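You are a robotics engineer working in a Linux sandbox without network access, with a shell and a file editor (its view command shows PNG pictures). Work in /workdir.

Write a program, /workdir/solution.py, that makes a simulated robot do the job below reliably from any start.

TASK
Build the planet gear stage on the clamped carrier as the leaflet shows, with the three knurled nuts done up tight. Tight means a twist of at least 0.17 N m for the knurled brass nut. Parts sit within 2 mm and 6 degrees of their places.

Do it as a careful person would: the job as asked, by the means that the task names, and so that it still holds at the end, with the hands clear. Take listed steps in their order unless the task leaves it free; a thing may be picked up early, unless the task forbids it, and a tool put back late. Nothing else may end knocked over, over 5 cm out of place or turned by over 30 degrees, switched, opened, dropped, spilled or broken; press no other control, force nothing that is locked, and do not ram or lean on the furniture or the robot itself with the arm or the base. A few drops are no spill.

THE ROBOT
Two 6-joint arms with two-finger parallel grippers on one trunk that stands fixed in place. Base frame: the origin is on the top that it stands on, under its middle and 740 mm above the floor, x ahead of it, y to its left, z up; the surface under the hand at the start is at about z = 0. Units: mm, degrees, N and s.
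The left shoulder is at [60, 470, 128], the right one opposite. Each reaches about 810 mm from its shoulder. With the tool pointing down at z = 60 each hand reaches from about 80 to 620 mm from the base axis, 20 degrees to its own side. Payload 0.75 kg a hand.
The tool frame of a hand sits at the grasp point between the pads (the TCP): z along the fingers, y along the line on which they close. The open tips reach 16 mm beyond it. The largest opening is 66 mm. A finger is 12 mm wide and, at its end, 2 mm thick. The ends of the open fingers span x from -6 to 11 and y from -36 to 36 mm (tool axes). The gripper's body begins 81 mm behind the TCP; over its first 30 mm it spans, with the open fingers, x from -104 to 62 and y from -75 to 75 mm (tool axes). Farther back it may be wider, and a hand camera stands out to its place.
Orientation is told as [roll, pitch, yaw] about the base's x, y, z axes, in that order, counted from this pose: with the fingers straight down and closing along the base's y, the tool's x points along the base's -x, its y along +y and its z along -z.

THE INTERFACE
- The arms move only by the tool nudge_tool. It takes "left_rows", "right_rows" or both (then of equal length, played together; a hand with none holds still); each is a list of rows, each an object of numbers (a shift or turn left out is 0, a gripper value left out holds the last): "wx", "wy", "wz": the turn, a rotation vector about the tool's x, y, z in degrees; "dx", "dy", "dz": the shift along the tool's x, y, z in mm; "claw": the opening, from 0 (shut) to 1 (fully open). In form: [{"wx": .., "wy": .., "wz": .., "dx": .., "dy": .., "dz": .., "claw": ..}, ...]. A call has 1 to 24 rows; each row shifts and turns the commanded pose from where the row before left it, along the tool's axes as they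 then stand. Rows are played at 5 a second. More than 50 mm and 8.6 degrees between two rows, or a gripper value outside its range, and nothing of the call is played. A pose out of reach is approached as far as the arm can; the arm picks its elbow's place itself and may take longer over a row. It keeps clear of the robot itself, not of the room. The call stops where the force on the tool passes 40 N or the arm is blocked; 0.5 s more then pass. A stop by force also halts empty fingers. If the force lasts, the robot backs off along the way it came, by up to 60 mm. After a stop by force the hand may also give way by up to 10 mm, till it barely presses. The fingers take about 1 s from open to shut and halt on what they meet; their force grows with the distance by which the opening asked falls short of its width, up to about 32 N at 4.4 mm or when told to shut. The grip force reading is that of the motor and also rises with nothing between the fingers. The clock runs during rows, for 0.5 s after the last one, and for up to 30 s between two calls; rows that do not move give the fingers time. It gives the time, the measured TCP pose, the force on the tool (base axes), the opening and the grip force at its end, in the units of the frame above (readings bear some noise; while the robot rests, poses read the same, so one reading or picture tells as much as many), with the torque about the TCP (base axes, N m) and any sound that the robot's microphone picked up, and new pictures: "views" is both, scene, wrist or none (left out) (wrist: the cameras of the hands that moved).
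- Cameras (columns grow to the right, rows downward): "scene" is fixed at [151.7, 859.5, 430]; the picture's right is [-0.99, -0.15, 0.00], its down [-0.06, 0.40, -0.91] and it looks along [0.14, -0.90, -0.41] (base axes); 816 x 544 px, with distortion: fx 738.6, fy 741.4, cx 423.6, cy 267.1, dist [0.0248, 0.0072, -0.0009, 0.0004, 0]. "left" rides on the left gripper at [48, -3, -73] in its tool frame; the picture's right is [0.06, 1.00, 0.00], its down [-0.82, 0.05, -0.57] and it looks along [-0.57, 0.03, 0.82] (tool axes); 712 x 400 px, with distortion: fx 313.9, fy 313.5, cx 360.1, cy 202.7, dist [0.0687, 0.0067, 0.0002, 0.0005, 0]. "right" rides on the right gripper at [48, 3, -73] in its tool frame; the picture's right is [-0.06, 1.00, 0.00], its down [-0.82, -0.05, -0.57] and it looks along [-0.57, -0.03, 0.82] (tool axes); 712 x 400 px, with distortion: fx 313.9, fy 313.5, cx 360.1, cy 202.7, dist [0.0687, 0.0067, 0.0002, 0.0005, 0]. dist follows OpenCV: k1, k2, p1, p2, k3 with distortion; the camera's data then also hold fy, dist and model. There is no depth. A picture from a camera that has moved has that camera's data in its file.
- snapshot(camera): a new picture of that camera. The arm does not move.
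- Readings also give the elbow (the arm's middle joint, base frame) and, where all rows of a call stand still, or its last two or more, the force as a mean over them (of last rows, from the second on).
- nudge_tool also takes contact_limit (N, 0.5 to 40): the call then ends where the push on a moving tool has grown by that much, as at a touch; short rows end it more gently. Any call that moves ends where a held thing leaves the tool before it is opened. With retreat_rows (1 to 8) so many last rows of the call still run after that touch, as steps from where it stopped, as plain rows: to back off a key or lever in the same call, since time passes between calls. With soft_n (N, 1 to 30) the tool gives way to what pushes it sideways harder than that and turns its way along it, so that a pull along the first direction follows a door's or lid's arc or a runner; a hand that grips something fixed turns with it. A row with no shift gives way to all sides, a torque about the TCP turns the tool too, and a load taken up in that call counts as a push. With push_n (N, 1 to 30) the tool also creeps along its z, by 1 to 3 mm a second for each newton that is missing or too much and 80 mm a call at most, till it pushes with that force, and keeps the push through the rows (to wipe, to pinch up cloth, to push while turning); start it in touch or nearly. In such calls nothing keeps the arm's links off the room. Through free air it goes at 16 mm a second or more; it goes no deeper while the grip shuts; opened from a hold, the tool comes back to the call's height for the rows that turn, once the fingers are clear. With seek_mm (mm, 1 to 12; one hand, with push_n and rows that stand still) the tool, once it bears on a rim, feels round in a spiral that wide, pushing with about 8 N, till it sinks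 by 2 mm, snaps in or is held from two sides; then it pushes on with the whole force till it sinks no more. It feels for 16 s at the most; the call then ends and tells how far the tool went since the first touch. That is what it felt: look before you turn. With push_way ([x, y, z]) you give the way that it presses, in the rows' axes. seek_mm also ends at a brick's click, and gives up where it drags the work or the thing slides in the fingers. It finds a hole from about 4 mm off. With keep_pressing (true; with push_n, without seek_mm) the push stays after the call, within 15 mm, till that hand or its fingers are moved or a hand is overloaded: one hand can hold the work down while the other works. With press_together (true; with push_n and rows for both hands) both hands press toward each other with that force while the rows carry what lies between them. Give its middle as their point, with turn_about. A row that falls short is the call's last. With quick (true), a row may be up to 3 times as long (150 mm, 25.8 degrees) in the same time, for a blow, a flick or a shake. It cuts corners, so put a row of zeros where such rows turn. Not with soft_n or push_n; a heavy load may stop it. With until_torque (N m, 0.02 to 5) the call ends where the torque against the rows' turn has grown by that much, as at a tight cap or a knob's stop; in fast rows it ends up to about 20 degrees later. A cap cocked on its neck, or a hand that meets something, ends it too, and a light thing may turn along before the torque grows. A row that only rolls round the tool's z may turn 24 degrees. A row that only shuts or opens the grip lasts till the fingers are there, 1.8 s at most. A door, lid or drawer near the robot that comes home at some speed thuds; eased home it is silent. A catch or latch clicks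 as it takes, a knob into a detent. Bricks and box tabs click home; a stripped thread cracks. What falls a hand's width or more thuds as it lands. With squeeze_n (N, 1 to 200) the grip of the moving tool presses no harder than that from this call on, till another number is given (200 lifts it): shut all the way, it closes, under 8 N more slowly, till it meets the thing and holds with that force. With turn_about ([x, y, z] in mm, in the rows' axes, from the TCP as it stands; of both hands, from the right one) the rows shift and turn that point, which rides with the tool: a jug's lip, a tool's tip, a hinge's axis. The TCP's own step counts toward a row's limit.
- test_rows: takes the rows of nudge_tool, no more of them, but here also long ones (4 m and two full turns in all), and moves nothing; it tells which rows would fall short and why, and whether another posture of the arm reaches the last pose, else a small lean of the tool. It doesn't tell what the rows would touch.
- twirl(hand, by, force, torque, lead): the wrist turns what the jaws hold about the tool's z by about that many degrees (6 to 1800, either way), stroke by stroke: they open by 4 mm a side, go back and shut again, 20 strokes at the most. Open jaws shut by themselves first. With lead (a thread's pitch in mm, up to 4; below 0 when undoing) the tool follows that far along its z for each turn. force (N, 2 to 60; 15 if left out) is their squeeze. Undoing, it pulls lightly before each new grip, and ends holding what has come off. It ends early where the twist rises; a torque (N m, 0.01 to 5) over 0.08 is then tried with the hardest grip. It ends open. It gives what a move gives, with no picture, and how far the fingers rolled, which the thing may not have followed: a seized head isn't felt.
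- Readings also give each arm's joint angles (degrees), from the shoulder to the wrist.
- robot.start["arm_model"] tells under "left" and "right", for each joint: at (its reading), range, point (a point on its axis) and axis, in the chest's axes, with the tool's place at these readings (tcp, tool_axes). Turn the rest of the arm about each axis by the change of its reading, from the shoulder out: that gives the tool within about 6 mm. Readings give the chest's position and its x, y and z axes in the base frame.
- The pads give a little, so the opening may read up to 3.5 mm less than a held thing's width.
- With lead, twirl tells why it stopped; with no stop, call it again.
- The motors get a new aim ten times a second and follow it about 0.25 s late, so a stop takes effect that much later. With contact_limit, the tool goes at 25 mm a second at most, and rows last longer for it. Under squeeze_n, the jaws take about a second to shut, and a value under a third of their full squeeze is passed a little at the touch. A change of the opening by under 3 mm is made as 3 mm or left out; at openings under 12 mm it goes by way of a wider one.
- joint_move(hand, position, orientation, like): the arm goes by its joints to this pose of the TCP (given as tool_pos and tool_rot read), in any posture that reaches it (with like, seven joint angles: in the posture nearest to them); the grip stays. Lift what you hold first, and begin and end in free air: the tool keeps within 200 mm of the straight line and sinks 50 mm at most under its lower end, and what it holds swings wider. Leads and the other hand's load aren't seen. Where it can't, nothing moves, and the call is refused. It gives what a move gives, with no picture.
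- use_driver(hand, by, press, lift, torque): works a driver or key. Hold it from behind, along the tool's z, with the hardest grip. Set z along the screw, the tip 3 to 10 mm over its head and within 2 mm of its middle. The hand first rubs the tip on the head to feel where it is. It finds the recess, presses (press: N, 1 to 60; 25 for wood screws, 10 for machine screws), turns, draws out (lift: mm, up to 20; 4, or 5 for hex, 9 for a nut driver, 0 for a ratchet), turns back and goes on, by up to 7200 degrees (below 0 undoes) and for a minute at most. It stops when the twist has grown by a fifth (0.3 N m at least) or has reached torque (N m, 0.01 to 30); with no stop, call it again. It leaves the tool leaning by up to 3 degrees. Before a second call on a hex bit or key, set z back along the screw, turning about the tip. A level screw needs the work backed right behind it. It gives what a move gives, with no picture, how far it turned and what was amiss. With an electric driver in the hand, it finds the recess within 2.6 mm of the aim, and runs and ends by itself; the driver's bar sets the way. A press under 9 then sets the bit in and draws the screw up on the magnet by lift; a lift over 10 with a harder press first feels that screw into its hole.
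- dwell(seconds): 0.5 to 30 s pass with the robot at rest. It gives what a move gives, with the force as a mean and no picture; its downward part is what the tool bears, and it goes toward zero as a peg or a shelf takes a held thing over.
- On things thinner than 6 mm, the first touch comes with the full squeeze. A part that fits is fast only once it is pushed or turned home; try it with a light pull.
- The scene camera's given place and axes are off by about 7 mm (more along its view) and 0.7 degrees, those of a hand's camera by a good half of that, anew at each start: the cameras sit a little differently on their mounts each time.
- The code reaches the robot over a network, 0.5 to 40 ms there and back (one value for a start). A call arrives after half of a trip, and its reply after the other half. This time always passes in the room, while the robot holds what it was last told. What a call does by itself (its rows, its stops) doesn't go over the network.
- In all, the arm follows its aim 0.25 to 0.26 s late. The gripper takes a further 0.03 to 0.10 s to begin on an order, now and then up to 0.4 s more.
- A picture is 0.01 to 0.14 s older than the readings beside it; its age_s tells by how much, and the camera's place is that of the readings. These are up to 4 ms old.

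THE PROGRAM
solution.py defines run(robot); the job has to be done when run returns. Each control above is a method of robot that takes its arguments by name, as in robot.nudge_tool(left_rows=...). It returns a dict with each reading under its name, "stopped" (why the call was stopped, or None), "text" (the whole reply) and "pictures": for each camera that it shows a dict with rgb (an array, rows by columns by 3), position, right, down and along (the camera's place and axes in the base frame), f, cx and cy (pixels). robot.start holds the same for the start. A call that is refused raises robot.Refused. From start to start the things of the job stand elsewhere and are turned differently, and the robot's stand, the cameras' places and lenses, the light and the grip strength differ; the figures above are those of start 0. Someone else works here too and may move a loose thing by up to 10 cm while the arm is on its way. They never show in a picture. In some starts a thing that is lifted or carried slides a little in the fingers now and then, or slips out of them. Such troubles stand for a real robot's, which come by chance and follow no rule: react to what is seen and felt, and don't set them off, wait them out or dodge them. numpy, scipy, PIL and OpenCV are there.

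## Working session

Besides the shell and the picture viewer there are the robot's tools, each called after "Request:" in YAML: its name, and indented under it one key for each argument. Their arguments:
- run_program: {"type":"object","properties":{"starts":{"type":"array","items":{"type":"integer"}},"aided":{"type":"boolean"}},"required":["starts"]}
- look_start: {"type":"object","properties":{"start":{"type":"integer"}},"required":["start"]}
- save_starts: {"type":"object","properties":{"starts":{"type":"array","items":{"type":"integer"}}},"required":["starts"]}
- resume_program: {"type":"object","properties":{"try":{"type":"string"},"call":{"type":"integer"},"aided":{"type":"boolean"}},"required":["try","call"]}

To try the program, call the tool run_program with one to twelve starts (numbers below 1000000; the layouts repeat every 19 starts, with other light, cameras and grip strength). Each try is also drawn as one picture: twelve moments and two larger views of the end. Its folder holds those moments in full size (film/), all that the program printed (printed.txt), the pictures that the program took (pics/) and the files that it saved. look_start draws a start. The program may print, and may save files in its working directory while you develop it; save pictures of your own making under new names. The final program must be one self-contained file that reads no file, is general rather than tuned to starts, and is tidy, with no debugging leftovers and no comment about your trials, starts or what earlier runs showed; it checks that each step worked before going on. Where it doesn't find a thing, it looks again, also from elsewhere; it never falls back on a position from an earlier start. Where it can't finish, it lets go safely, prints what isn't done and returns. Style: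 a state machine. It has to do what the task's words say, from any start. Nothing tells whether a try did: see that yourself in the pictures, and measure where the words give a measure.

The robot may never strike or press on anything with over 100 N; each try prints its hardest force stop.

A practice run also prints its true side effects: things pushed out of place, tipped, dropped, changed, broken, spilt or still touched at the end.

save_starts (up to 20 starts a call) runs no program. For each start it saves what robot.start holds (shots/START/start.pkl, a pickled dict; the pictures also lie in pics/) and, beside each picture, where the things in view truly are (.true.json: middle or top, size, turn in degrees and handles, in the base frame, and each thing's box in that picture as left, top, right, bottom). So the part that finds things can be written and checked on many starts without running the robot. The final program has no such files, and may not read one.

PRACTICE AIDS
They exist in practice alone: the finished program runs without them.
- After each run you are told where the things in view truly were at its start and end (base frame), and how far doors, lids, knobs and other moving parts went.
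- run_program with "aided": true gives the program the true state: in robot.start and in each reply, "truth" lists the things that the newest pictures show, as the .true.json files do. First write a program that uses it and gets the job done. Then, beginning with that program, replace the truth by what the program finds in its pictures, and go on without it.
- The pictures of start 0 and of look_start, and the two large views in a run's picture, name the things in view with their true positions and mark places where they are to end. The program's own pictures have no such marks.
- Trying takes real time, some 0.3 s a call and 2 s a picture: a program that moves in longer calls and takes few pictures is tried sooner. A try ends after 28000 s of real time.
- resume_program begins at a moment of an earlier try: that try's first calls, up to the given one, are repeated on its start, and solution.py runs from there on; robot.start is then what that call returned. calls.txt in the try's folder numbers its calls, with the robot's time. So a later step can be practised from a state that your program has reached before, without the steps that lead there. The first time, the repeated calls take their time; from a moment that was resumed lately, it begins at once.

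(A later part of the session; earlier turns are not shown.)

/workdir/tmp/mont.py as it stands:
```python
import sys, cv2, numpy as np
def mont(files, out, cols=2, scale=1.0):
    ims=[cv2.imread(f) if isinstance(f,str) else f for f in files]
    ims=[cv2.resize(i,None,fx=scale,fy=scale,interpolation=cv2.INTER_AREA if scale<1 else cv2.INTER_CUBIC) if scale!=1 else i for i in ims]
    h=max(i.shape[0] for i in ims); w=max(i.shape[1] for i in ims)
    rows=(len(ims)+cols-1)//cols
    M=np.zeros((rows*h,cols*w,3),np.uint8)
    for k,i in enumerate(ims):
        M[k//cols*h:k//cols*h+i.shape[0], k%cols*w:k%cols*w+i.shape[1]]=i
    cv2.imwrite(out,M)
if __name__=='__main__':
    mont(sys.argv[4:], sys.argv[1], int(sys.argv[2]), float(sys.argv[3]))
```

View /workdir/tmp/a.png

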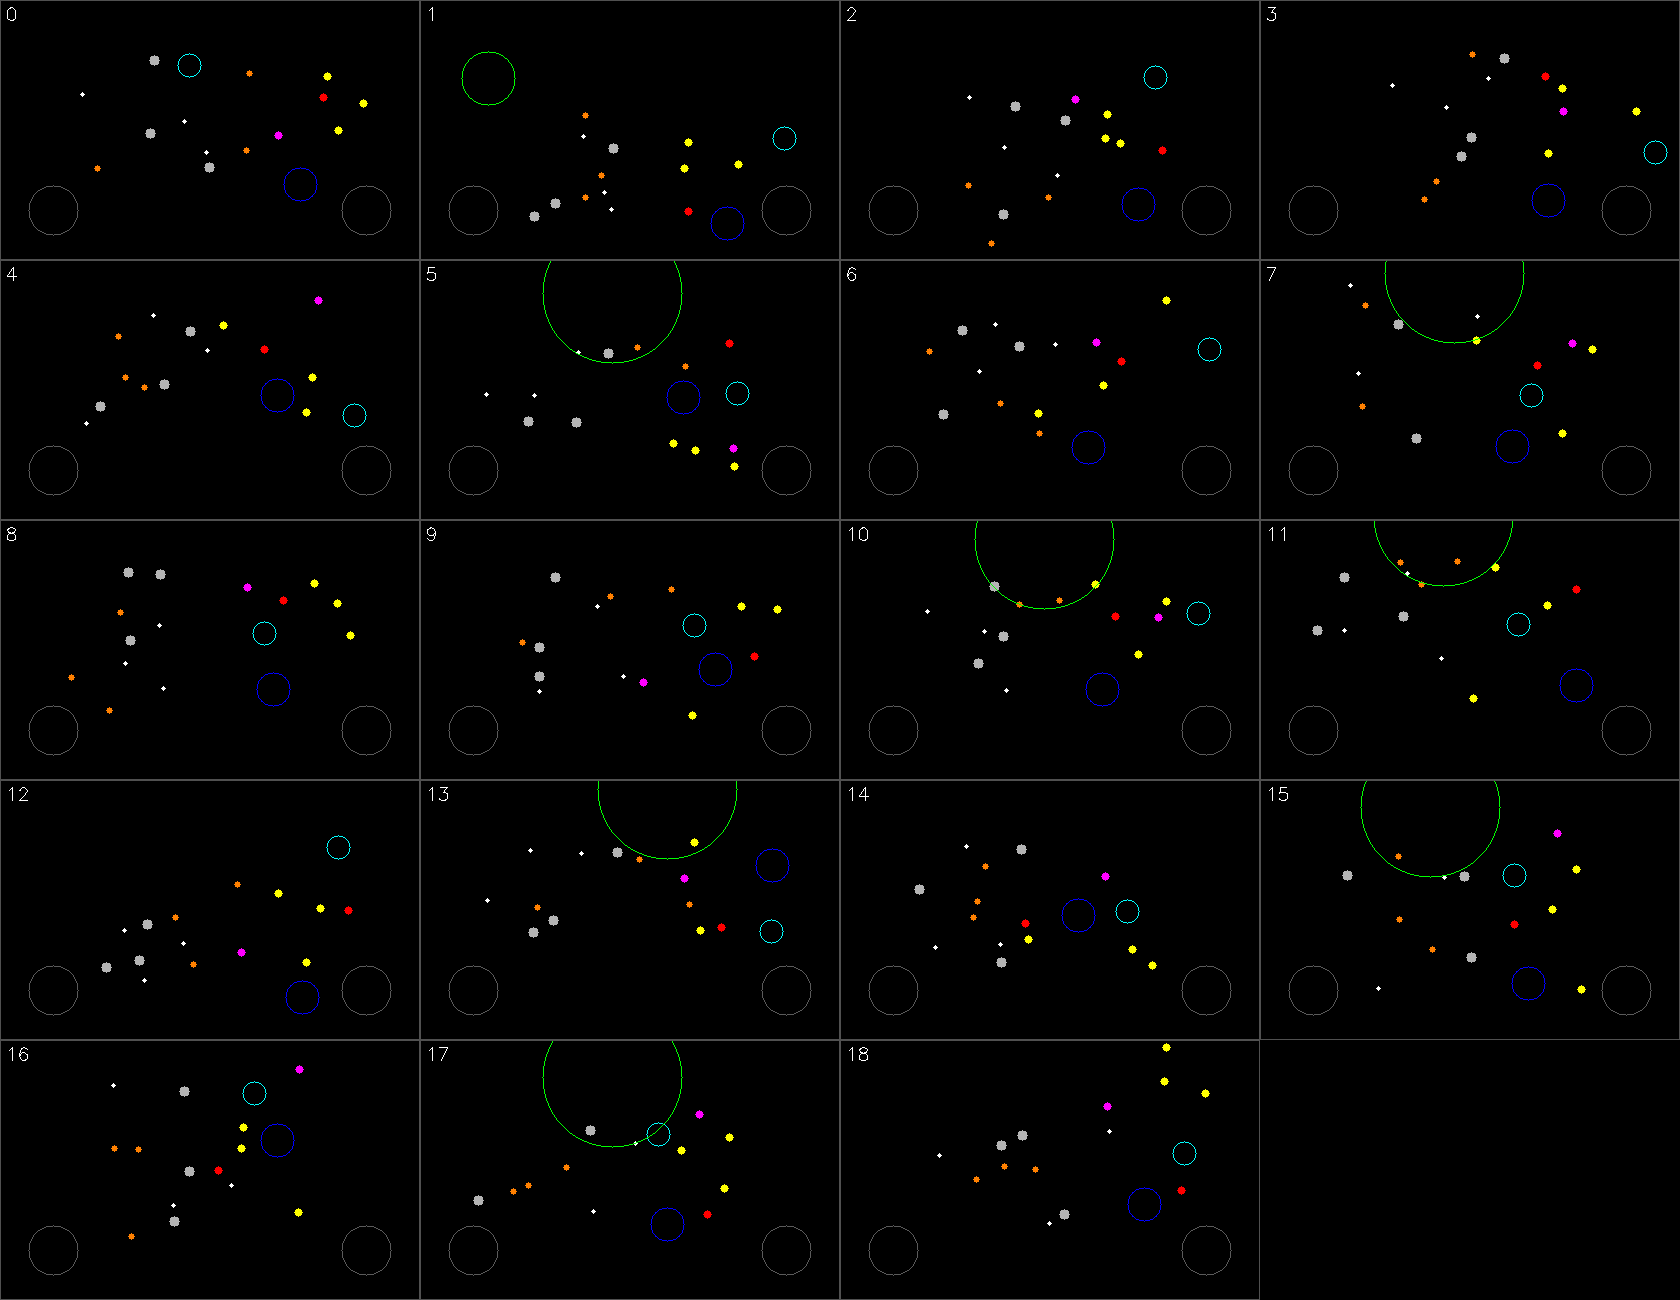

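```bash
cd /workdir; python3 tmp/mont.py tmp/m2.png 3 0.75 shots/{5,6,7,8,9,10,11,13,14,16,17,18}/pics/000_scene.png
```

```text
(no output)
```

View /workdir/tmp/m2.png

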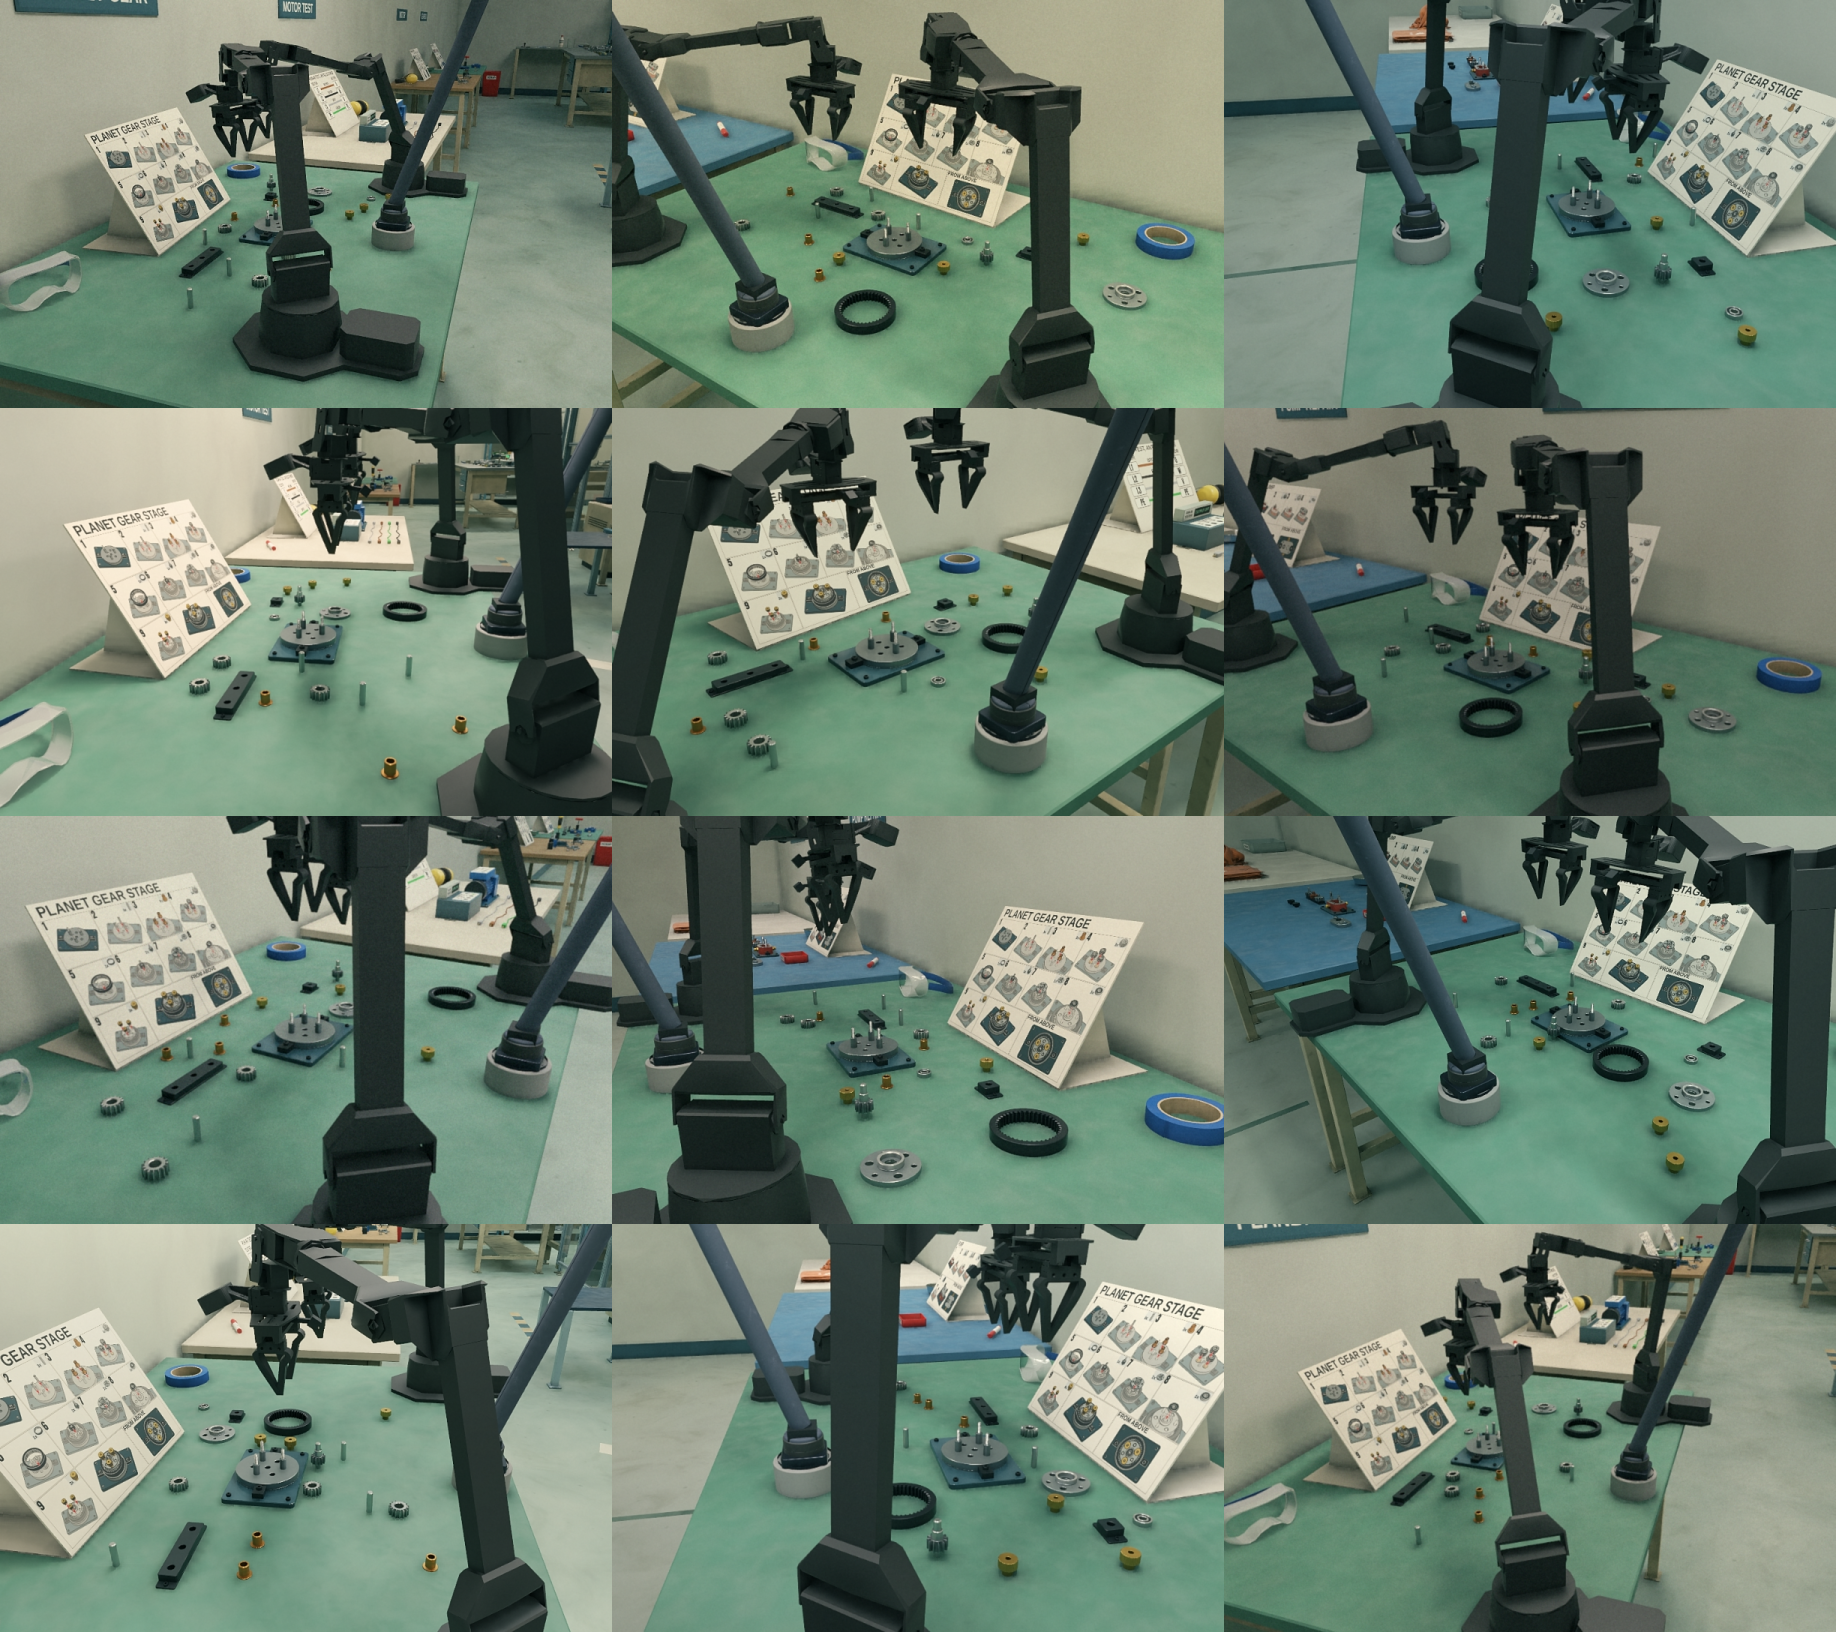

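```bash
cd /workdir; mkdir -p dev; cat > dev/base.py <<'E'
import numpy as np, pickle, time, os, sys
from scipy.spatial.transform import Rotation as Rot
R0=np.diag([-1.,1.,-1.])
def rpy(r): return Rot.from_euler('xyz',r,degrees=True).as_matrix()@R0
class Rec:
    def __init__(s,robot):
        s.r=robot; s.log=[('start',{},robot.start)]; s.last=dict(robot.start); s.Refused=robot.Refused; s.start=robot.start
    def __getattr__(s,n):
        def f(**k):
            t=time.time(); o=getattr(s.r,n)(**k); o['wall']=time.time()-t
            s.log.append((n,k,o)); s.last.update(o); return o
        return f
    def save(s,n='log.pkl'): pickle.dump(s.log,open(n,'wb'))
class Arm:
    def __init__(s,r,h):
        s.r=r; s.h=h; s.cp,s.cR=s.pose(); s.cR=R0.copy()
    def pose(s): return np.array(s.r.last[s.h+'_tool_pos']), rpy(s.r.last[s.h+'_tool_rot'])
    def rows(s,p,R,step=40,ang=8,n=None):
        rv=Rot.from_matrix(s.cR.T@R).as_rotvec(degrees=True); d=np.array(p)-s.cp
        n=n or int(max(1,np.ceil(np.linalg.norm(d)/step),np.ceil(np.linalg.norm(rv)/ang)))
        out=[]
        for i in range(n):
            t=s.cR.T@d/n; w=rv/n
            out.append(dict(dx=t[0],dy=t[1],dz=t[2],wx=w[0],wy=w[1],wz=w[2]))
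            s.cR=s.cR@Rot.from_rotvec(w,degrees=True).as_matrix()
        s.cp=np.array(p,float)
        return [{k:float(v) for k,v in o.items()} for o in out]
    def play(s,rows,**k):
        while len(rows)>24:
            s.r.nudge_tool(**{s.h+'_rows':rows[:24]}); rows=rows[24:]
        return s.r.nudge_tool(**{s.h+'_rows':rows},**k)
    def go(s,p,R=None,step=40,**k):
        if R is None: R=s.cR
        o=s.play(s.rows(p,R,step)+[{}],**k)
        q,Q=s.pose()
        print(s.h,'go',np.round(p,1),'err',np.round(q-p,1),np.round(Rot.from_matrix(Q@R.T).as_rotvec(degrees=True),1),o['stopped'],o[s.h+'_wrist_force'],'t',o['t'],'wall %.2f'%o['wall'])
        return o
E
cat > dev/e1.py <<'E'
def run(robot):
    r=Rec(robot); print(os.getcwd(), sys.version, os.cpu_count(), __file__ if '__file__' in globals() else None)
    try:
        L=Arm(r,'left'); Rr=Arm(r,'right')
        o=Rr.go([330,-330,250]); print(o['text'])
        o=L.go([420,60,200],rpy([0,-15,0]),views='wrist'); print(o['text'])
        o=L.go([440,20,200],rpy([0,-20,0]),views='wrist')
        o=L.go([440,130,200],rpy([0,-20,0]),views='wrist')
        o=L.go([300,-20,170],rpy([0,0,0]),views='wrist')
        o=L.go([310,-20,110],rpy([0,0,0]),views='wrist')
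        o=L.go([330,-20,100],rpy([0,0,0]),views='both')
        o=L.go([350,-20,100],rpy([0,25,0]),views='wrist')
        o=L.go([330,-20,100],rpy([0,0,-60]),views='wrist')
        o=L.go([289,178,100],rpy([0,0,0]))
        o=L.go([289,178,40],rpy([0,0,0]),views='wrist')
        o=L.go([184,338,100],rpy([0,0,0]))
        o=L.go([184,338,45],rpy([0,0,0]),views='wrist')
        o=L.go([300,300,150],rpy([0,0,0]))
        for p in ([397,-341,90],[298,-384,50],[284,-204,40],[138,-270,60]):
            Rr.go([p[0],p[1],130]); Rr.go(p,views='wrist'); Rr.go([p[0],p[1],130])
        # small steps
        p=np.array([330,-100,130.]); Rr.go(p)
        for ax in range(3):
            for d in [1]*6+[-1]*10+[1]*4:
                p[ax]+=d; Rr.go(p.copy())
    finally:
        r.save()
E
cat dev/base.py dev/e1.py > solution.py
```

```text
(no output)
```

Request:
run_program:
  starts: [0]
  aided: true

```text
start 0: the program ran to its end; ended at 96 s after 87 calls; force stops 0; side effects: none; picture: runs/002_start0/film.png
truly, at the start (base frame, mm): planet pin middle [326.0, 76.0, 20.0], turned 144.0 degrees; flanged bronze bush middle [471.0, -118.0, 10.0], turned -74.0 degrees; planet gear middle [508.0, 168.0, 8.0], turned -12.0 degrees; planet pin middle [408.0, 383.0, 20.0], turned 68.0 degrees; flanged bronze bush middle [238.0, -109.0, 10.0], turned 102.0 degrees; planet gear middle [187.0, 3.0, 8.0], turned 71.0 degrees; planet pin middle [234.0, 11.0, 20.0], turned 42.0 degrees; flanged bronze bush middle [184.0, 338.0, 10.0], turned -130.0 degrees; planet gear middle [289.0, 178.0, 8.0], turned 31.0 degrees; toothed ring gear middle [138.0, -270.0, 9.0], turned -43.0 degrees; sun gear shaft middle [397.0, -341.0, 27.0], turned -100.0 degrees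; carrier top plate middle [494.0, 61.0, 9.0], turned -73.0 degrees; sun shaft bearing middle [284.0, -204.0, 4.0], turned 136.0 degrees; knurled brass nut middle [380.0, -460.0, 11.0], turned 154.0 degrees; knurled brass nut middle [298.0, -384.0, 11.0], turned -7.0 degrees; knurled brass nut middle [462.0, -353.0, 11.0], turned -166.0 degrees
truly, at the end (base frame, mm): planet pin middle [326.0, 76.0, 20.0], turned 144.0 degrees; flanged bronze bush middle [471.0, -118.0, 10.0], turned -74.0 degrees; planet gear middle [508.0, 168.0, 8.0], turned -12.0 degrees; planet pin middle [408.0, 383.0, 20.0], turned 68.0 degrees; flanged bronze bush middle [238.0, -109.0, 10.0], turned 102.0 degrees; planet gear middle [187.0, 3.0, 8.0], turned 71.0 degrees; planet pin middle [234.0, 11.0, 20.0], turned 42.0 degrees; flanged bronze bush middle [184.0, 338.0, 10.0], turned -130.0 degrees; planet gear middle [285.0, 190.0, 8.0], turned -19.0 degrees; toothed ring gear middle [138.0, -270.0, 9.0], turned -43.0 degrees; sun gear shaft middle [397.0, -341.0, 27.0], turned -100.0 degrees; carrier top plate middle [494.0, 61.0, 9.0], turned -73.0 degrees; sun shaft bearing middle [284.0, -204.0, 4.0], turned 136.0 degrees; knurled brass nut middle [298.0, -384.0, 11.0], turned -7.0 degrees; knurled brass nut middle [462.0, -353.0, 11.0], turned -166.0 degrees; leaflet middle [668.0, 46.0, 133.0], turned -89.0 degrees
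[-1.4  0.8  0.2] None [5.4, 7.8, 0.8] t 74.5 wall 1.47
right go [ 330. -102.  130.] err [-1.5 -1.4 -6. ] [-1.4  0.8  0.2] None [4.4, 7.3, 1.2] t 75.5 wall 0.96
right go [ 330. -101.  130.] err [-1.5 -2.4 -5.9] [-1.4  0.7  0.2] None [1.0, 2.2, -0.4] t 76.4 wall 0.89
right go [ 330. -100.  130.] err [-1.1 -2.7 -4.6] [-1.2  0.7  0.2] None [-3.2, -5.2, -3.9] t 77.3 wall 0.81
right go [ 330. -100.  131.] err [-1.  -2.6 -5.2] [-1.2  0.6  0.2] None [-2.9, -4.2, -5.1] t 78.3 wall 0.99
right go [ 330. -100.  132.] err [-1.  -2.4 -4.9] [-1.2  0.6  0.2] None [-2.4, -5.1, -4.8] t 79.2 wall 0.97
right go [ 330. -100.  133.] err [-1.1 -2.2 -5.7] [-1.2  0.6  0.2] None [-1.0, -2.3, -2.3] t 80.2 wall 1.53
right go [ 330. -100.  134.] err [-1.3 -2.5 -6.5] [-1.3  0.7  0.2] None [0.3, 0.0, -2.7] t 81.1 wall 0.95
right go [ 330. -100.  135.] err [-1.3 -2.4 -6.1] [-1.3  0.7  0.2] None [-2.0, -4.0, -4.2] t 82.1 wall 0.99
right go [ 330. -100.  136.] err [-1.4 -2.4 -6.9] [-1.3  0.7  0.2] None [-0.8, -2.0, -3.8] t 83.0 wall 0.92
right go [ 330. -100.  135.] err [-1.3 -2.3 -5.7] [-1.3  0.7  0.2] None [0.2, 0.0, -2.3] t 84.0 wall 0.88
right go [ 330. -100.  134.] err [-1.  -1.9 -4.6] [-1.1  0.6  0.3] None [4.7, 4.7, 2.0] t 84.9 wall 1.00
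right go [ 330. -100.  133.] err [-1.1 -1.9 -3.7] [-1.1  0.6  0.3] None [4.1, 4.9, 1.3] t 85.9 wall 1.11
right go [ 330. -100.  132.] err [-0.5 -1.3 -2.7] [-1.1  0.5  0.3] None [2.0, 4.3, 2.6] t 86.8 wall 0.67
right go [ 330. -100.  131.] err [-0.3 -0.9 -1.8] [-1.   0.5  0.3] None [2.5, 3.6, 1.8] t 87.8 wall 0.57
right go [ 330. -100.  130.] err [-0.2 -0.7 -0.9] [-0.9  0.4  0.3] None [2.9, 2.5, 2.2] t 88.7 wall 1.01
right go [ 330. -100.  129.] err [-0.5 -1.3 -1.4] [-0.9  0.4  0.3] None [3.8, 4.1, 2.1] t 89.7 wall 0.98
right go [ 330. -100.  128.] err [-0.4 -1.2 -0.5] [-0.9  0.4  0.3] None [1.2, 1.4, 2.1] t 90.6 wall 1.01
right go [ 330. -100.  127.] err [-0.1 -0.9  0.3] [-0.8  0.3  0.3] None [1.2, 2.1, 3.6] t 91.6 wall 1.54
right go [ 330. -100.  126.] err [-0.5 -1.2 -0.5] [-0.8  0.3  0.3] None [3.0, 4.3, 3.0] t 92.5 wall 0.88
right go [ 330. -100.  127.] err [-0.6 -1.3 -1.6] [-0.8  0.3  0.3] None [2.7, 4.8, 1.6] t 93.5 wall 0.94
right go [ 330. -100.  128.] err [-0.6 -1.4 -2.6] [-0.8  0.3  0.3] None [-0.2, -0.5, -1.5] t 94.4 wall 0.87
right go [ 330. -100.  129.] err [-1.  -1.7 -3.8] [-1.   0.4  0.3] None [-0.4, -0.9, -2.0] t 95.3 wall 0.98
right go [ 330. -100.  130.] err [-1.4 -2.2 -4.6] [-1.1  0.6  0.3] None [-2.0, -2.7, -2.9] t 96.3 wall 0.98
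```

```bash
cd /workdir; ls -la runs/002_start0 runs/002_start0/*/ | head -70; cat runs/002_start0/printed.txt | cut -c1-200| head -120
```

```text
runs/002_start0:
total 17644
drwxr-xr-x 4 agent agent     4096 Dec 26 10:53 .
drwxr-xr-x 3 agent agent     4096 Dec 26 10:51 ..
-rw-r--r-- 1 agent agent     1812 Jan  1  1970 calls.txt
drwxr-xr-x 2 agent agent     4096 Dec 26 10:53 film
-rw-r--r-- 1 agent agent  1297709 Jan  1  1970 film.png
-rw-r--r-- 1 agent agent 16728992 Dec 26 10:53 log.pkl
drwxr-xr-x 2 agent agent     4096 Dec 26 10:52 pics
-rw-r--r-- 1 agent agent    10686 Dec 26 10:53 printed.txt
-rw-r--r-- 1 agent agent     3160 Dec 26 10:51 solution.py

runs/002_start0/film/:
total 3108
drwxr-xr-x 2 agent agent   4096 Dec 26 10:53 .
drwxr-xr-x 4 agent agent   4096 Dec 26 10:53 ..
-rw-r--r-- 1 agent agent 256855 Jan  1  1970 00_0s.png
-rw-r--r-- 1 agent agent 268272 Jan  1  1970 01_10s.png
-rw-r--r-- 1 agent agent 249764 Jan  1  1970 02_16s.png
-rw-r--r-- 1 agent agent 263561 Jan  1  1970 03_28s.png
-rw-r--r-- 1 agent agent 262978 Jan  1  1970 04_39s.png
-rw-r--r-- 1 agent agent 262628 Jan  1  1970 05_45s.png
-rw-r--r-- 1 agent agent 262652 Jan  1  1970 06_57s.png
-rw-r--r-- 1 agent agent 262629 Jan  1  1970 07_62s.png
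-rw-r--r-- 1 agent agent 262580 Jan  1  1970 08_74s.png
-rw-r--r-- 1 agent agent 262637 Jan  1  1970 09_85s.png
-rw-r--r-- 1 agent agent 262703 Jan  1  1970 10_91s.png
-rw-r--r-- 1 agent agent 266127 Jan  1  1970 11_96s.png

runs/002_start0/pics/:
total 6288
drwxr-xr-x 2 agent agent   4096 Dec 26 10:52 .
drwxr-xr-x 4 agent agent   4096 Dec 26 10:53 ..
-rw-r--r-- 1 agent agent    269 Jan  1  1970 000_left.json
-rw-r--r-- 1 agent agent 346782 Jan  1  1970 000_left.png
-rw-r--r-- 1 agent agent    273 Jan  1  1970 000_right.json
-rw-r--r-- 1 agent agent 316386 Jan  1  1970 000_right.png
-rw-r--r-- 1 agent agent    272 Jan  1  1970 000_scene.json
-rw-r--r-- 1 agent agent 573789 Jan  1  1970 000_scene.png
-rw-r--r-- 1 agent agent    271 Jan  1  1970 002_left.json
-rw-r--r-- 1 agent agent 344242 Jan  1  1970 002_left.png
-rw-r--r-- 1 agent agent    271 Jan  1  1970 003_left.json
-rw-r--r-- 1 agent agent 353074 Jan  1  1970 003_left.png
-rw-r--r-- 1 agent agent    271 Jan  1  1970 004_left.json
-rw-r--r-- 1 agent agent 355080 Jan  1  1970 004_left.png
-rw-r--r-- 1 agent agent    271 Jan  1  1970 006_left.json
-rw-r--r-- 1 agent agent 335630 Jan  1  1970 006_left.png
-rw-r--r-- 1 agent agent    272 Jan  1  1970 007_left.json
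-rw-r--r-- 1 agent agent 322401 Jan  1  1970 007_left.png
-rw-r--r-- 1 agent agent    271 Jan  1  1970 008_left.json
-rw-r--r-- 1 agent agent 326154 Jan  1  1970 008_left.png
-rw-r--r-- 1 agent agent    272 Jan  1  1970 008_scene.json
-rw-r--r-- 1 agent agent 587866 Jan  1  1970 008_scene.png
-rw-r--r-- 1 agent agent    272 Jan  1  1970 009_left.json
-rw-r--r-- 1 agent agent 322100 Jan  1  1970 009_left.png
-rw-r--r-- 1 agent agent    272 Jan  1  1970 010_left.json
-rw-r--r-- 1 agent agent 336828 Jan  1  1970 010_left.png
-rw-r--r-- 1 agent agent    271 Jan  1  1970 013_left.json
-rw-r--r-- 1 agent agent 314565 Jan  1  1970 013_left.png
-rw-r--r-- 1 agent agent    272 Jan  1  1970 015_left.json
-rw-r--r-- 1 agent agent 306586 Jan  1  1970 015_left.png
-rw-r--r-- 1 agent agent    275 Jan  1  1970 019_right.json
-rw-r--r-- 1 agent agent 297651 Jan  1  1970 019_right.png
-rw-r--r-- 1 agent agent    275 Jan  1  1970 022_right.json
-rw-r--r-- 1 agent agent 291049 Jan  1  1970 022_right.png
-rw-r--r-- 1 agent agent    275 Jan  1  1970 026_right.json
-rw-r--r-- 1 agent agent 287325 Jan  1  1970 026_right.png
-rw-r--r-- 1 agent agent    274 Jan  1  1970 030_right.json
-rw-r--r-- 1 agent agent 302085 Jan  1  1970 030_right.png
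/workdir/runs/002_start0 3.13.15 (main, Aug  5 2026, 12:25:43) [GCC 15.3.0] 2 solution.py
right go [ 330 -330  250] err [2.8 0.8 0.8] [-0.4  0.6  0.2] None [8.1, 4.4, 3.1] t 1.4 wall 1.24
t: 1.4
left_tool_pos: [277.2, 78.7, 270.6]
left_tool_rot: [0.8, 0.5, -0.3]
left_wrist_force: [-0.8, 1.8, -2.0]
left_wrist_torque: [-0.17, 0.01, -0.05]
left_opening: 66.0
left_grasp_force: 0.1
left_joint angles: [60.9, 20.9, 0.0, 53.0, 0.1, 107.1, 60.6]
left_elbow: [139.0, 328.1, 387.0]
right_tool_pos: [332.8, -329.2, 250.8]
right_tool_rot: [-0.4, 0.6, 0.2]
right_wrist_force: [8.1, 4.4, 3.1]
right_wrist_torque: [0.13, -0.21, -0.03]
right_opening: 66.0
right_grasp_force: 0.0
right_joint angles: [27.4, -9.3, 0.0, 96.1, -0.1, 94.0, 27.2]
right_elbow: [69.2, -464.9, 433.9]
right joints allow a turn about the tool's z of: [140.0, -200.0]
chest position: [0.3, -0.1, 127.9]
chest axes: [[1.0, 0.0, 0.0], [0.0, 1.0, 0.0], [0.0, 0.0, 1.0]]
left go [420  60 200] err [-1.8  2.4 -1.6] [ 0.8  1.  -0.4] None [-8.9, 12.7, -5.2] t 3.1 wall 2.61
t: 3.1
left_tool_pos: [418.2, 62.4, 198.4]
left_tool_rot: [0.8, -14.0, -0.6]
left_wrist_force: [-8.9, 12.7, -5.2]
left_wrist_torque: [0.06, 0.21, 0.03]
left_opening: 66.0
left_grasp_force: 0.1
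left_joint angles: [52.9, 34.2, 0.0, 46.2, -11.6, 91.5, 51.3]
left_elbow: [191.0, 295.9, 342.9]
right_tool_pos: [332.5, -329.4, 250.8]
right_tool_rot: [-0.4, 0.7, 0.2]
right_wrist_force: [6.0, 3.4, 2.5]
right_wrist_torque: [0.12, -0.19, -0.03]
right_opening: 66.0
right_grasp_force: 0.0
right_joint angles: [27.4, -9.4, 0.0, 96.1, -0.1, 94.1, 27.2]
right_elbow: [69.2, -464.9, 433.9]
left joints allow a turn about the tool's z of: [220.0, -120.0]
chest position: [0.3, -0.1, 127.9]
chest axes: [[1.0, 0.0, 0.0], [0.0, 1.0, 0.0], [0.0, 0.0, 1.0]]
left go [440  20 200] err [-1.5  2.5 -2.4] [ 0.5  0.8 -0.2] None [-5.6, 7.5, -1.9] t 4.4 wall 2.13
left go [440 130 200] err [  1.6   0.7 -11.7] [1.3 1.6 0.1] None [10.8, -11.7, 3.0] t 5.9 wall 2.35
left go [300 -20 170] err [-2.6  2.3  0.7] [ 0.8  0.5 -0.6] None [-8.9, 16.4, -6.0] t 7.9 wall 3.12
left go [310 -20 110] err [-3.4  1.5 -6.6] [ 1.5  0.9 -0.3] None [8.1, -14.8, 2.8] t 9.0 wall 2.11
left go [330 -20 100] err [-3.2  3.8  0.7] [ 0.8  0.6 -0.1] None [-8.6, 16.7, -4.4] t 10.0 wall 2.65
left go [350 -20 100] err [-13.9   4.4  -0.7] [  0.8 -13.5  -0.3] None [-4.3, 7.4, -1.4] t 11.2 wall 1.88
left go [330 -20 100] err [-13.9   6.3 -17.1] [  1.7 -12.4  -0.2] None [7.7, -17.3, -0.1] t 13.7 wall 2.48
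left go [289 178 100] err [-13.    3.6 -16.1] [  1.  -12.8  -0.8] None [4.0, -8.6, -1.0] t 16.1 wall 2.26
left go [289 178  40] err [ 3.1  2.4 -8.5] [ -0.1 -13.2  -0.6] None [0.8, -2.2, 4.1] t 17.2 wall 2.29
left go [184 338 100] err [ -5.9   4.8 -35.7] [ -0.  -13.4  -0.4] None [2.6, -5.6, 0.3] t 19.2 wall 1.59
left go [184 338  45] err [-4.9  4.6 10.1] [ -0.4 -13.3  -0.6] None [0.4, -1.1, 4.3] t 20.0 wall 1.26
left go [300 300 150] err [-35.2   6.6  28.2] [  0.1 -13.   -0.5] None [-3.8, 4.1, -4.4] t 21.7 wall 1.58
right go [ 397 -341  130] err [-0.7  0.7  5.6] [-0.1  0.1  0.2] None [0.3, 0.7, 3.7] t 23.3 wall 1.93
right go [ 397 -341   90] err [-2.2  0.2  7.2] [-0.1  0.2  0.3] None [0.9, 0.4, 3.7] t 24.2 wall 1.82
right go [ 397 -341  130] err [-3.9 -1.7 -4.8] [-0.7  1.6  0.2] None [0.9, -0.4, -5.1] t 25.2 wall 1.14
right go [ 298 -384  130] err [-0.6 -1.   1.2] [-0.4  0.8  0.2] None [7.1, 3.4, 1.8] t 26.5 wall 1.56
right go [ 298 -384   50] err [1.3 0.6 6.6] [0.  0.  0.3] None [0.8, 0.0, 4.4] t 27.7 wall 1.71
right go [ 298 -384  130] err [-2.3 -1.3 -1.5] [-0.5  1.2  0.3] None [1.3, 1.7, -4.7] t 28.8 wall 1.28
right go [ 284 -204  130] err [-1.6 -4.5  2.2] [-0.4  0.3  0.4] None [-4.4, -5.5, -2.4] t 30.6 wall 1.33
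right go [ 284 -204   40] err [ 1.1 -1.3  5.8] [-0.2 -0.   0.3] None [0.3, -0.4, 3.8] t 31.9 wall 2.16
right go [ 284 -204  130] err [-0.7 -3.5 -5.6] [-1.4  1.   0.2] None [2.0, 0.7, -5.7] t 33.3 wall 1.52
right go [ 138 -270  130] err [ 2.1 -0.1  2.8] [-0.5 -0.   0.3] None [3.1, 6.5, 0.8] t 35.0 wall 2.21
right go [ 138 -270   60] err [ 0.4 -2.3  5.6] [-0.1 -0.1  0.4] None [0.6, 0.5, 3.9] t 36.2 wall 1.80
right go [ 138 -270  130] err [-0.3 -6.  -1.4] [-1.2  0.2  0.3] None [1.3, 1.3, -5.8] t 37.3 wall 0.95
right go [ 330. -100.  130.] err [-0.8 -1.5  0.1] [-0.7  0.2  0.2] None [-5.9, -8.1, -2.5] t 39.5 wall 1.71
right go [ 331. -100.  130.] err [-1.6 -1.3  0.4] [-0.7  0.2  0.2] None [-6.8, -7.4, -2.6] t 40.4 wall 1.41
right go [ 332. -100.  130.] err [-1.6 -0.9  0.5] [-0.7  0.3  0.2] None [-6.5, -7.7, -1.4] t 41.4 wall 0.73
right go [ 333. -100.  130.] err [-2.3 -1.   0.6] [-0.7  0.2  0.2] None [-3.3, -3.8, -0.2] t 42.3 wall 0.88
right go [ 334. -100.  130.] err [-2.4 -1.6  0.3] [-0.8  0.3  0.2] None [-5.5, -7.1, -0.7] t 43.3 wall 0.82
right go [ 335. -100.  130.] err [-3.3 -1.5  0.3] [-0.8  0.3  0.2] None [-5.3, -7.4, -1.7] t 44.2 wall 0.63
right go [ 336. -100.  130.] err [-3.3 -2.   0.1] [-0.8  0.3  0.2] None [-4.2, -7.0, -1.4] t 45.2 wall 0.97
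right go [ 335. -100.  130.] err [-2.2 -1.9  0.1] [-0.8  0.3  0.2] None [-5.7, -6.3, -0.8] t 46.1 wall 1.50
right go [ 334. -100.  130.] err [-1.1 -1.8  0.1] [-0.8  0.3  0.2] None [-2.3, -3.0, 0.1] t 47.1 wall 0.83
right go [ 333. -100.  130.] err [-0.3 -1.7  0. ] [-0.8  0.3  0.2] None [1.1, 1.9, 1.2] t 48.0 wall 0.86
right go [ 332. -100.  130.] err [-0.4 -1.3 -0.4] [-0.8  0.3  0.3] None [3.6, 4.4, 1.0] t 49.0 wall 0.91
right go [ 331. -100.  130.] err [-0.7 -1.3 -1.2] [-0.9  0.4  0.3] None [4.4, 5.0, 3.0] t 49.9 wall 0.85
right go [ 330. -100.  130.] err [ 0.1 -1.6 -1.8] [-1.   0.4  0.3] None [3.3, 5.6, 2.0] t 50.8 wall 0.85
right go [ 329. -100.  130.] err [ 0.2 -1.3 -2. ] [-1.   0.5  0.3] None [5.4, 6.2, 1.4] t 51.8 wall 1.04
right go [ 328. -100.  130.] err [ 0.4 -1.4 -2.7] [-1.1  0.5  0.3] None [4.4, 7.5, 2.2] t 52.7 wall 0.58
right go [ 327. -100.  130.] err [ 0.1 -1.5 -3.9] [-1.2  0.6  0.3] None [5.4, 7.4, 1.8] t 53.7 wall 0.57
right go [ 326. -100.  130.] err [ 0.2 -1.2 -4.2] [-1.2  0.6  0.3] None [5.9, 6.9, 2.1] t 54.6 wall 0.56
right go [ 327. -100.  130.] err [-1.  -1.4 -4.5] [-1.3  0.6  0.3] None [4.6, 5.6, -0.1] t 55.6 wall 0.88
right go [ 328. -100.  130.] err [-2.  -1.5 -4.5] [-1.3  0.6  0.3] None [2.2, 3.9, -0.4] t 56.5 wall 0.73
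right go [ 329. -100.  130.] err [-2.6 -1.7 -4.4] [-1.2  0.6  0.3] None [-0.1, 0.6, -0.9] t 57.5 wall 1.46
right go [ 330. -100.  130.] err [-2.4 -2.3 -4.4] [-1.2  0.6  0.2] None [-2.1, -2.3, -2.6] t 58.4 wall 0.70
right go [330. -99. 130.] err [-2.  -2.6 -3.4] [-1.1  0.5  0.2] None [-4.3, -5.4, -2.8] t 59.4 wall 0.94
right go [330. -98. 130.] err [-1.9 -3.5 -3.3] [-1.1  0.5  0.2] None [-3.9, -6.0, -3.1] t 60.3 wall 0.94
right go [330. -97. 130.] err [-1.5 -4.  -1.8] [-0.9  0.4  0.2] None [-4.8, -7.2, -3.0] t 61.2 wall 0.96
right go [330. -96. 130.] err [-1.2 -3.2 -0.4] [-0.7  0.3  0.3] None [-4.3, -6.3, -1.5] t 62.2 wall 0.92
right go [330. -95. 130.] err [-1.5 -3.7 -0.1] [-0.7  0.3  0.3] None [-6.3, -8.5, -2.9] t 63.1 wall 1.14
right go [330. -94. 130.] err [-0.8 -3.8  0.1] [-0.7  0.3  0.3] None [-4.8, -8.2, -2.8] t 64.1 wall 0.63
right go [330. -95. 130.] err [-0.8 -2.7  0.2] [-0.7  0.2  0.3] None [-5.7, -8.5, -1.6] t 65.0 wall 0.88
right go [330. -96. 130.] err [-0.8 -1.7  0.2] [-0.7  0.2  0.3] None [-3.0, -2.4, -0.4] t 66.0 wall 0.91
right go [330. -97. 130.] err [-0.8 -0.7  0.2] [-0.7  0.3  0.3] None [0.9, 0.7, 0.3] t 66.9 wall 0.94
right go [330. -98. 130.] err [-1.2 -0.8 -0.8] [-0.9  0.4  0.3] None [3.5, 5.6, 1.8] t 67.9 wall 0.97
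right go [330. -99. 130.] err [-1.3  0.  -1.1] [-0.9  0.4  0.3] None [3.1, 4.4, 2.0] t 68.8 wall 1.29
right go [ 330. -100.  130.] err [-1.3  0.6 -1.7] [-1.   0.4  0.2] None [3.7, 5.9, 1.7] t 69.8 wall 0.65
right go [ 330. -101.  130.] err [-1.3  0.2 -3.3] [-1.1  0.6  0.2] None [5.8, 5.5, 2.1] t 70.7 wall 0.66
right go [ 330. -102.  130.] err [-1.8  0.  -5.3] [-1.3  0.7  0.2] None [6.0, 9.0, 1.3] t 71.7 wall 0.66
right go [ 330. -103.  130.] err [-1.5 -0.3 -6.1] [-1.4  0.8  0.2] None [5.7, 9.4, 0.5] t 72.6 wall 0.66
right go [ 330. -104.  130.] err [-1.6  0.6 -6.1] [-1.4  0.8  0.2] None [6.8, 8.0, 0.9] t 73.6 wall 0.93
right go [ 330. -103.  130.] err [-1.6 -0.5 -6.1] [-1.4  0.8  0.2] None [5.4, 7.8, 0.8] t 74.5 wall 1.47
right go [ 330. -102.  130.] err [-1.5 -1.4 -6. ] [-1.4  0.8  0.2] None [4.4, 7.3, 1.2] t 75.5 wall 0.96
right go [ 330. -101.  130.] err [-1.5 -2.4 -5.9] [-1.4  0.7  0.2] None [1.0, 2.2, -0.4] t 76.4 wall 0.89
right go [ 330. -100.  130.] err [-1.1 -2.7 -4.6] [-1.2  0.7  0.2] None [-3.2, -5.2, -3.9] t 77.3 wall 0.81
right go [ 330. -100.  131.] err [-1.  -2.6 -5.2] [-1.2  0.6  0.2] None [-2.9, -4.2, -5.1] t 78.3 wall 0.99
right go [ 330. -100.  132.] err [-1.  -2.4 -4.9] [-1.2  0.6  0.2] None [-2.4, -5.1, -4.8] t 79.2 wall 0.97
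right go [ 330. -100.  133.] err [-1.1 -2.2 -5.7] [-1.2  0.6  0.2] None [-1.0, -2.3, -2.3] t 80.2 wall 1.53
right go [ 330. -100.  134.] err [-1.3 -2.5 -6.5] [-1.3  0.7  0.2] None [0.3, 0.0, -2.7] t 81.1 wall 0.95
right go [ 330. -100.  135.] err [-1.3 -2.4 -6.1] [-1.3  0.7  0.2] None [-2.0, -4.0, -4.2] t 82.1 wall 0.99
right go [ 330. -100.  136.] err [-1.4 -2.4 -6.9] [-1.3  0.7  0.2] None [-0.8, -2.0, -3.8] t 83.0 wall 0.92
right go [ 330. -100.  135.] err [-1.3 -2.3 -5.7] [-1.3  0.7  0.2] None [0.2, 0.0, -2.3] t 84.0 wall 0.88
right go [ 330. -100.  134.] err [-1.  -1.9 -4.6] [-1.1  0.6  0.3] None [4.7, 4.7, 2.0] t 84.9 wall 1.00
right go [ 330. -100.  133.] err [-1.1 -1.9 -3.7] [-1.1  0.6  0.3] None [4.1, 4.9, 1.3] t 85.9 wall 1.11
right go [ 330. -100.  132.] err [-0.5 -1.3 -2.7] [-1.1  0.5  0.3] None [2.0, 4.3, 2.6] t 86.8 wall 0.67
right go [ 330. -100.  131.] err [-0.3 -0.9 -1.8] [-1.   0.5  0.3] None [2.5, 3.6, 1.8] t 87.8 wall 0.57
right go [ 330. -100.  130.] err [-0.2 -0.7 -0.9] [-0.9  0.4  0.3] None [2.9, 2.5, 2.2] t 88.7 wall 1.01
```

```bash
cd /workdir; P=runs/002_start0/pics; python3 - <<'E'
import cv2,sys
sys.path.insert(0,'tmp')
from mont import mont
P='runs/002_start0/pics/'
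mont([cv2.rotate(cv2.imread(P+f),cv2.ROTATE_180) for f in ('003_left.png','004_left.png')],'tmp/a.png',1,2.2)
mont([P+f for f in ('007_left.png','008_left.png','009_left.png','010_left.png','013_left.png','015_left.png','019_right.png','022_right.png','026_right.png','030_right.png')],'tmp/b.png',2,1)
E
```

```text
(no output)
```

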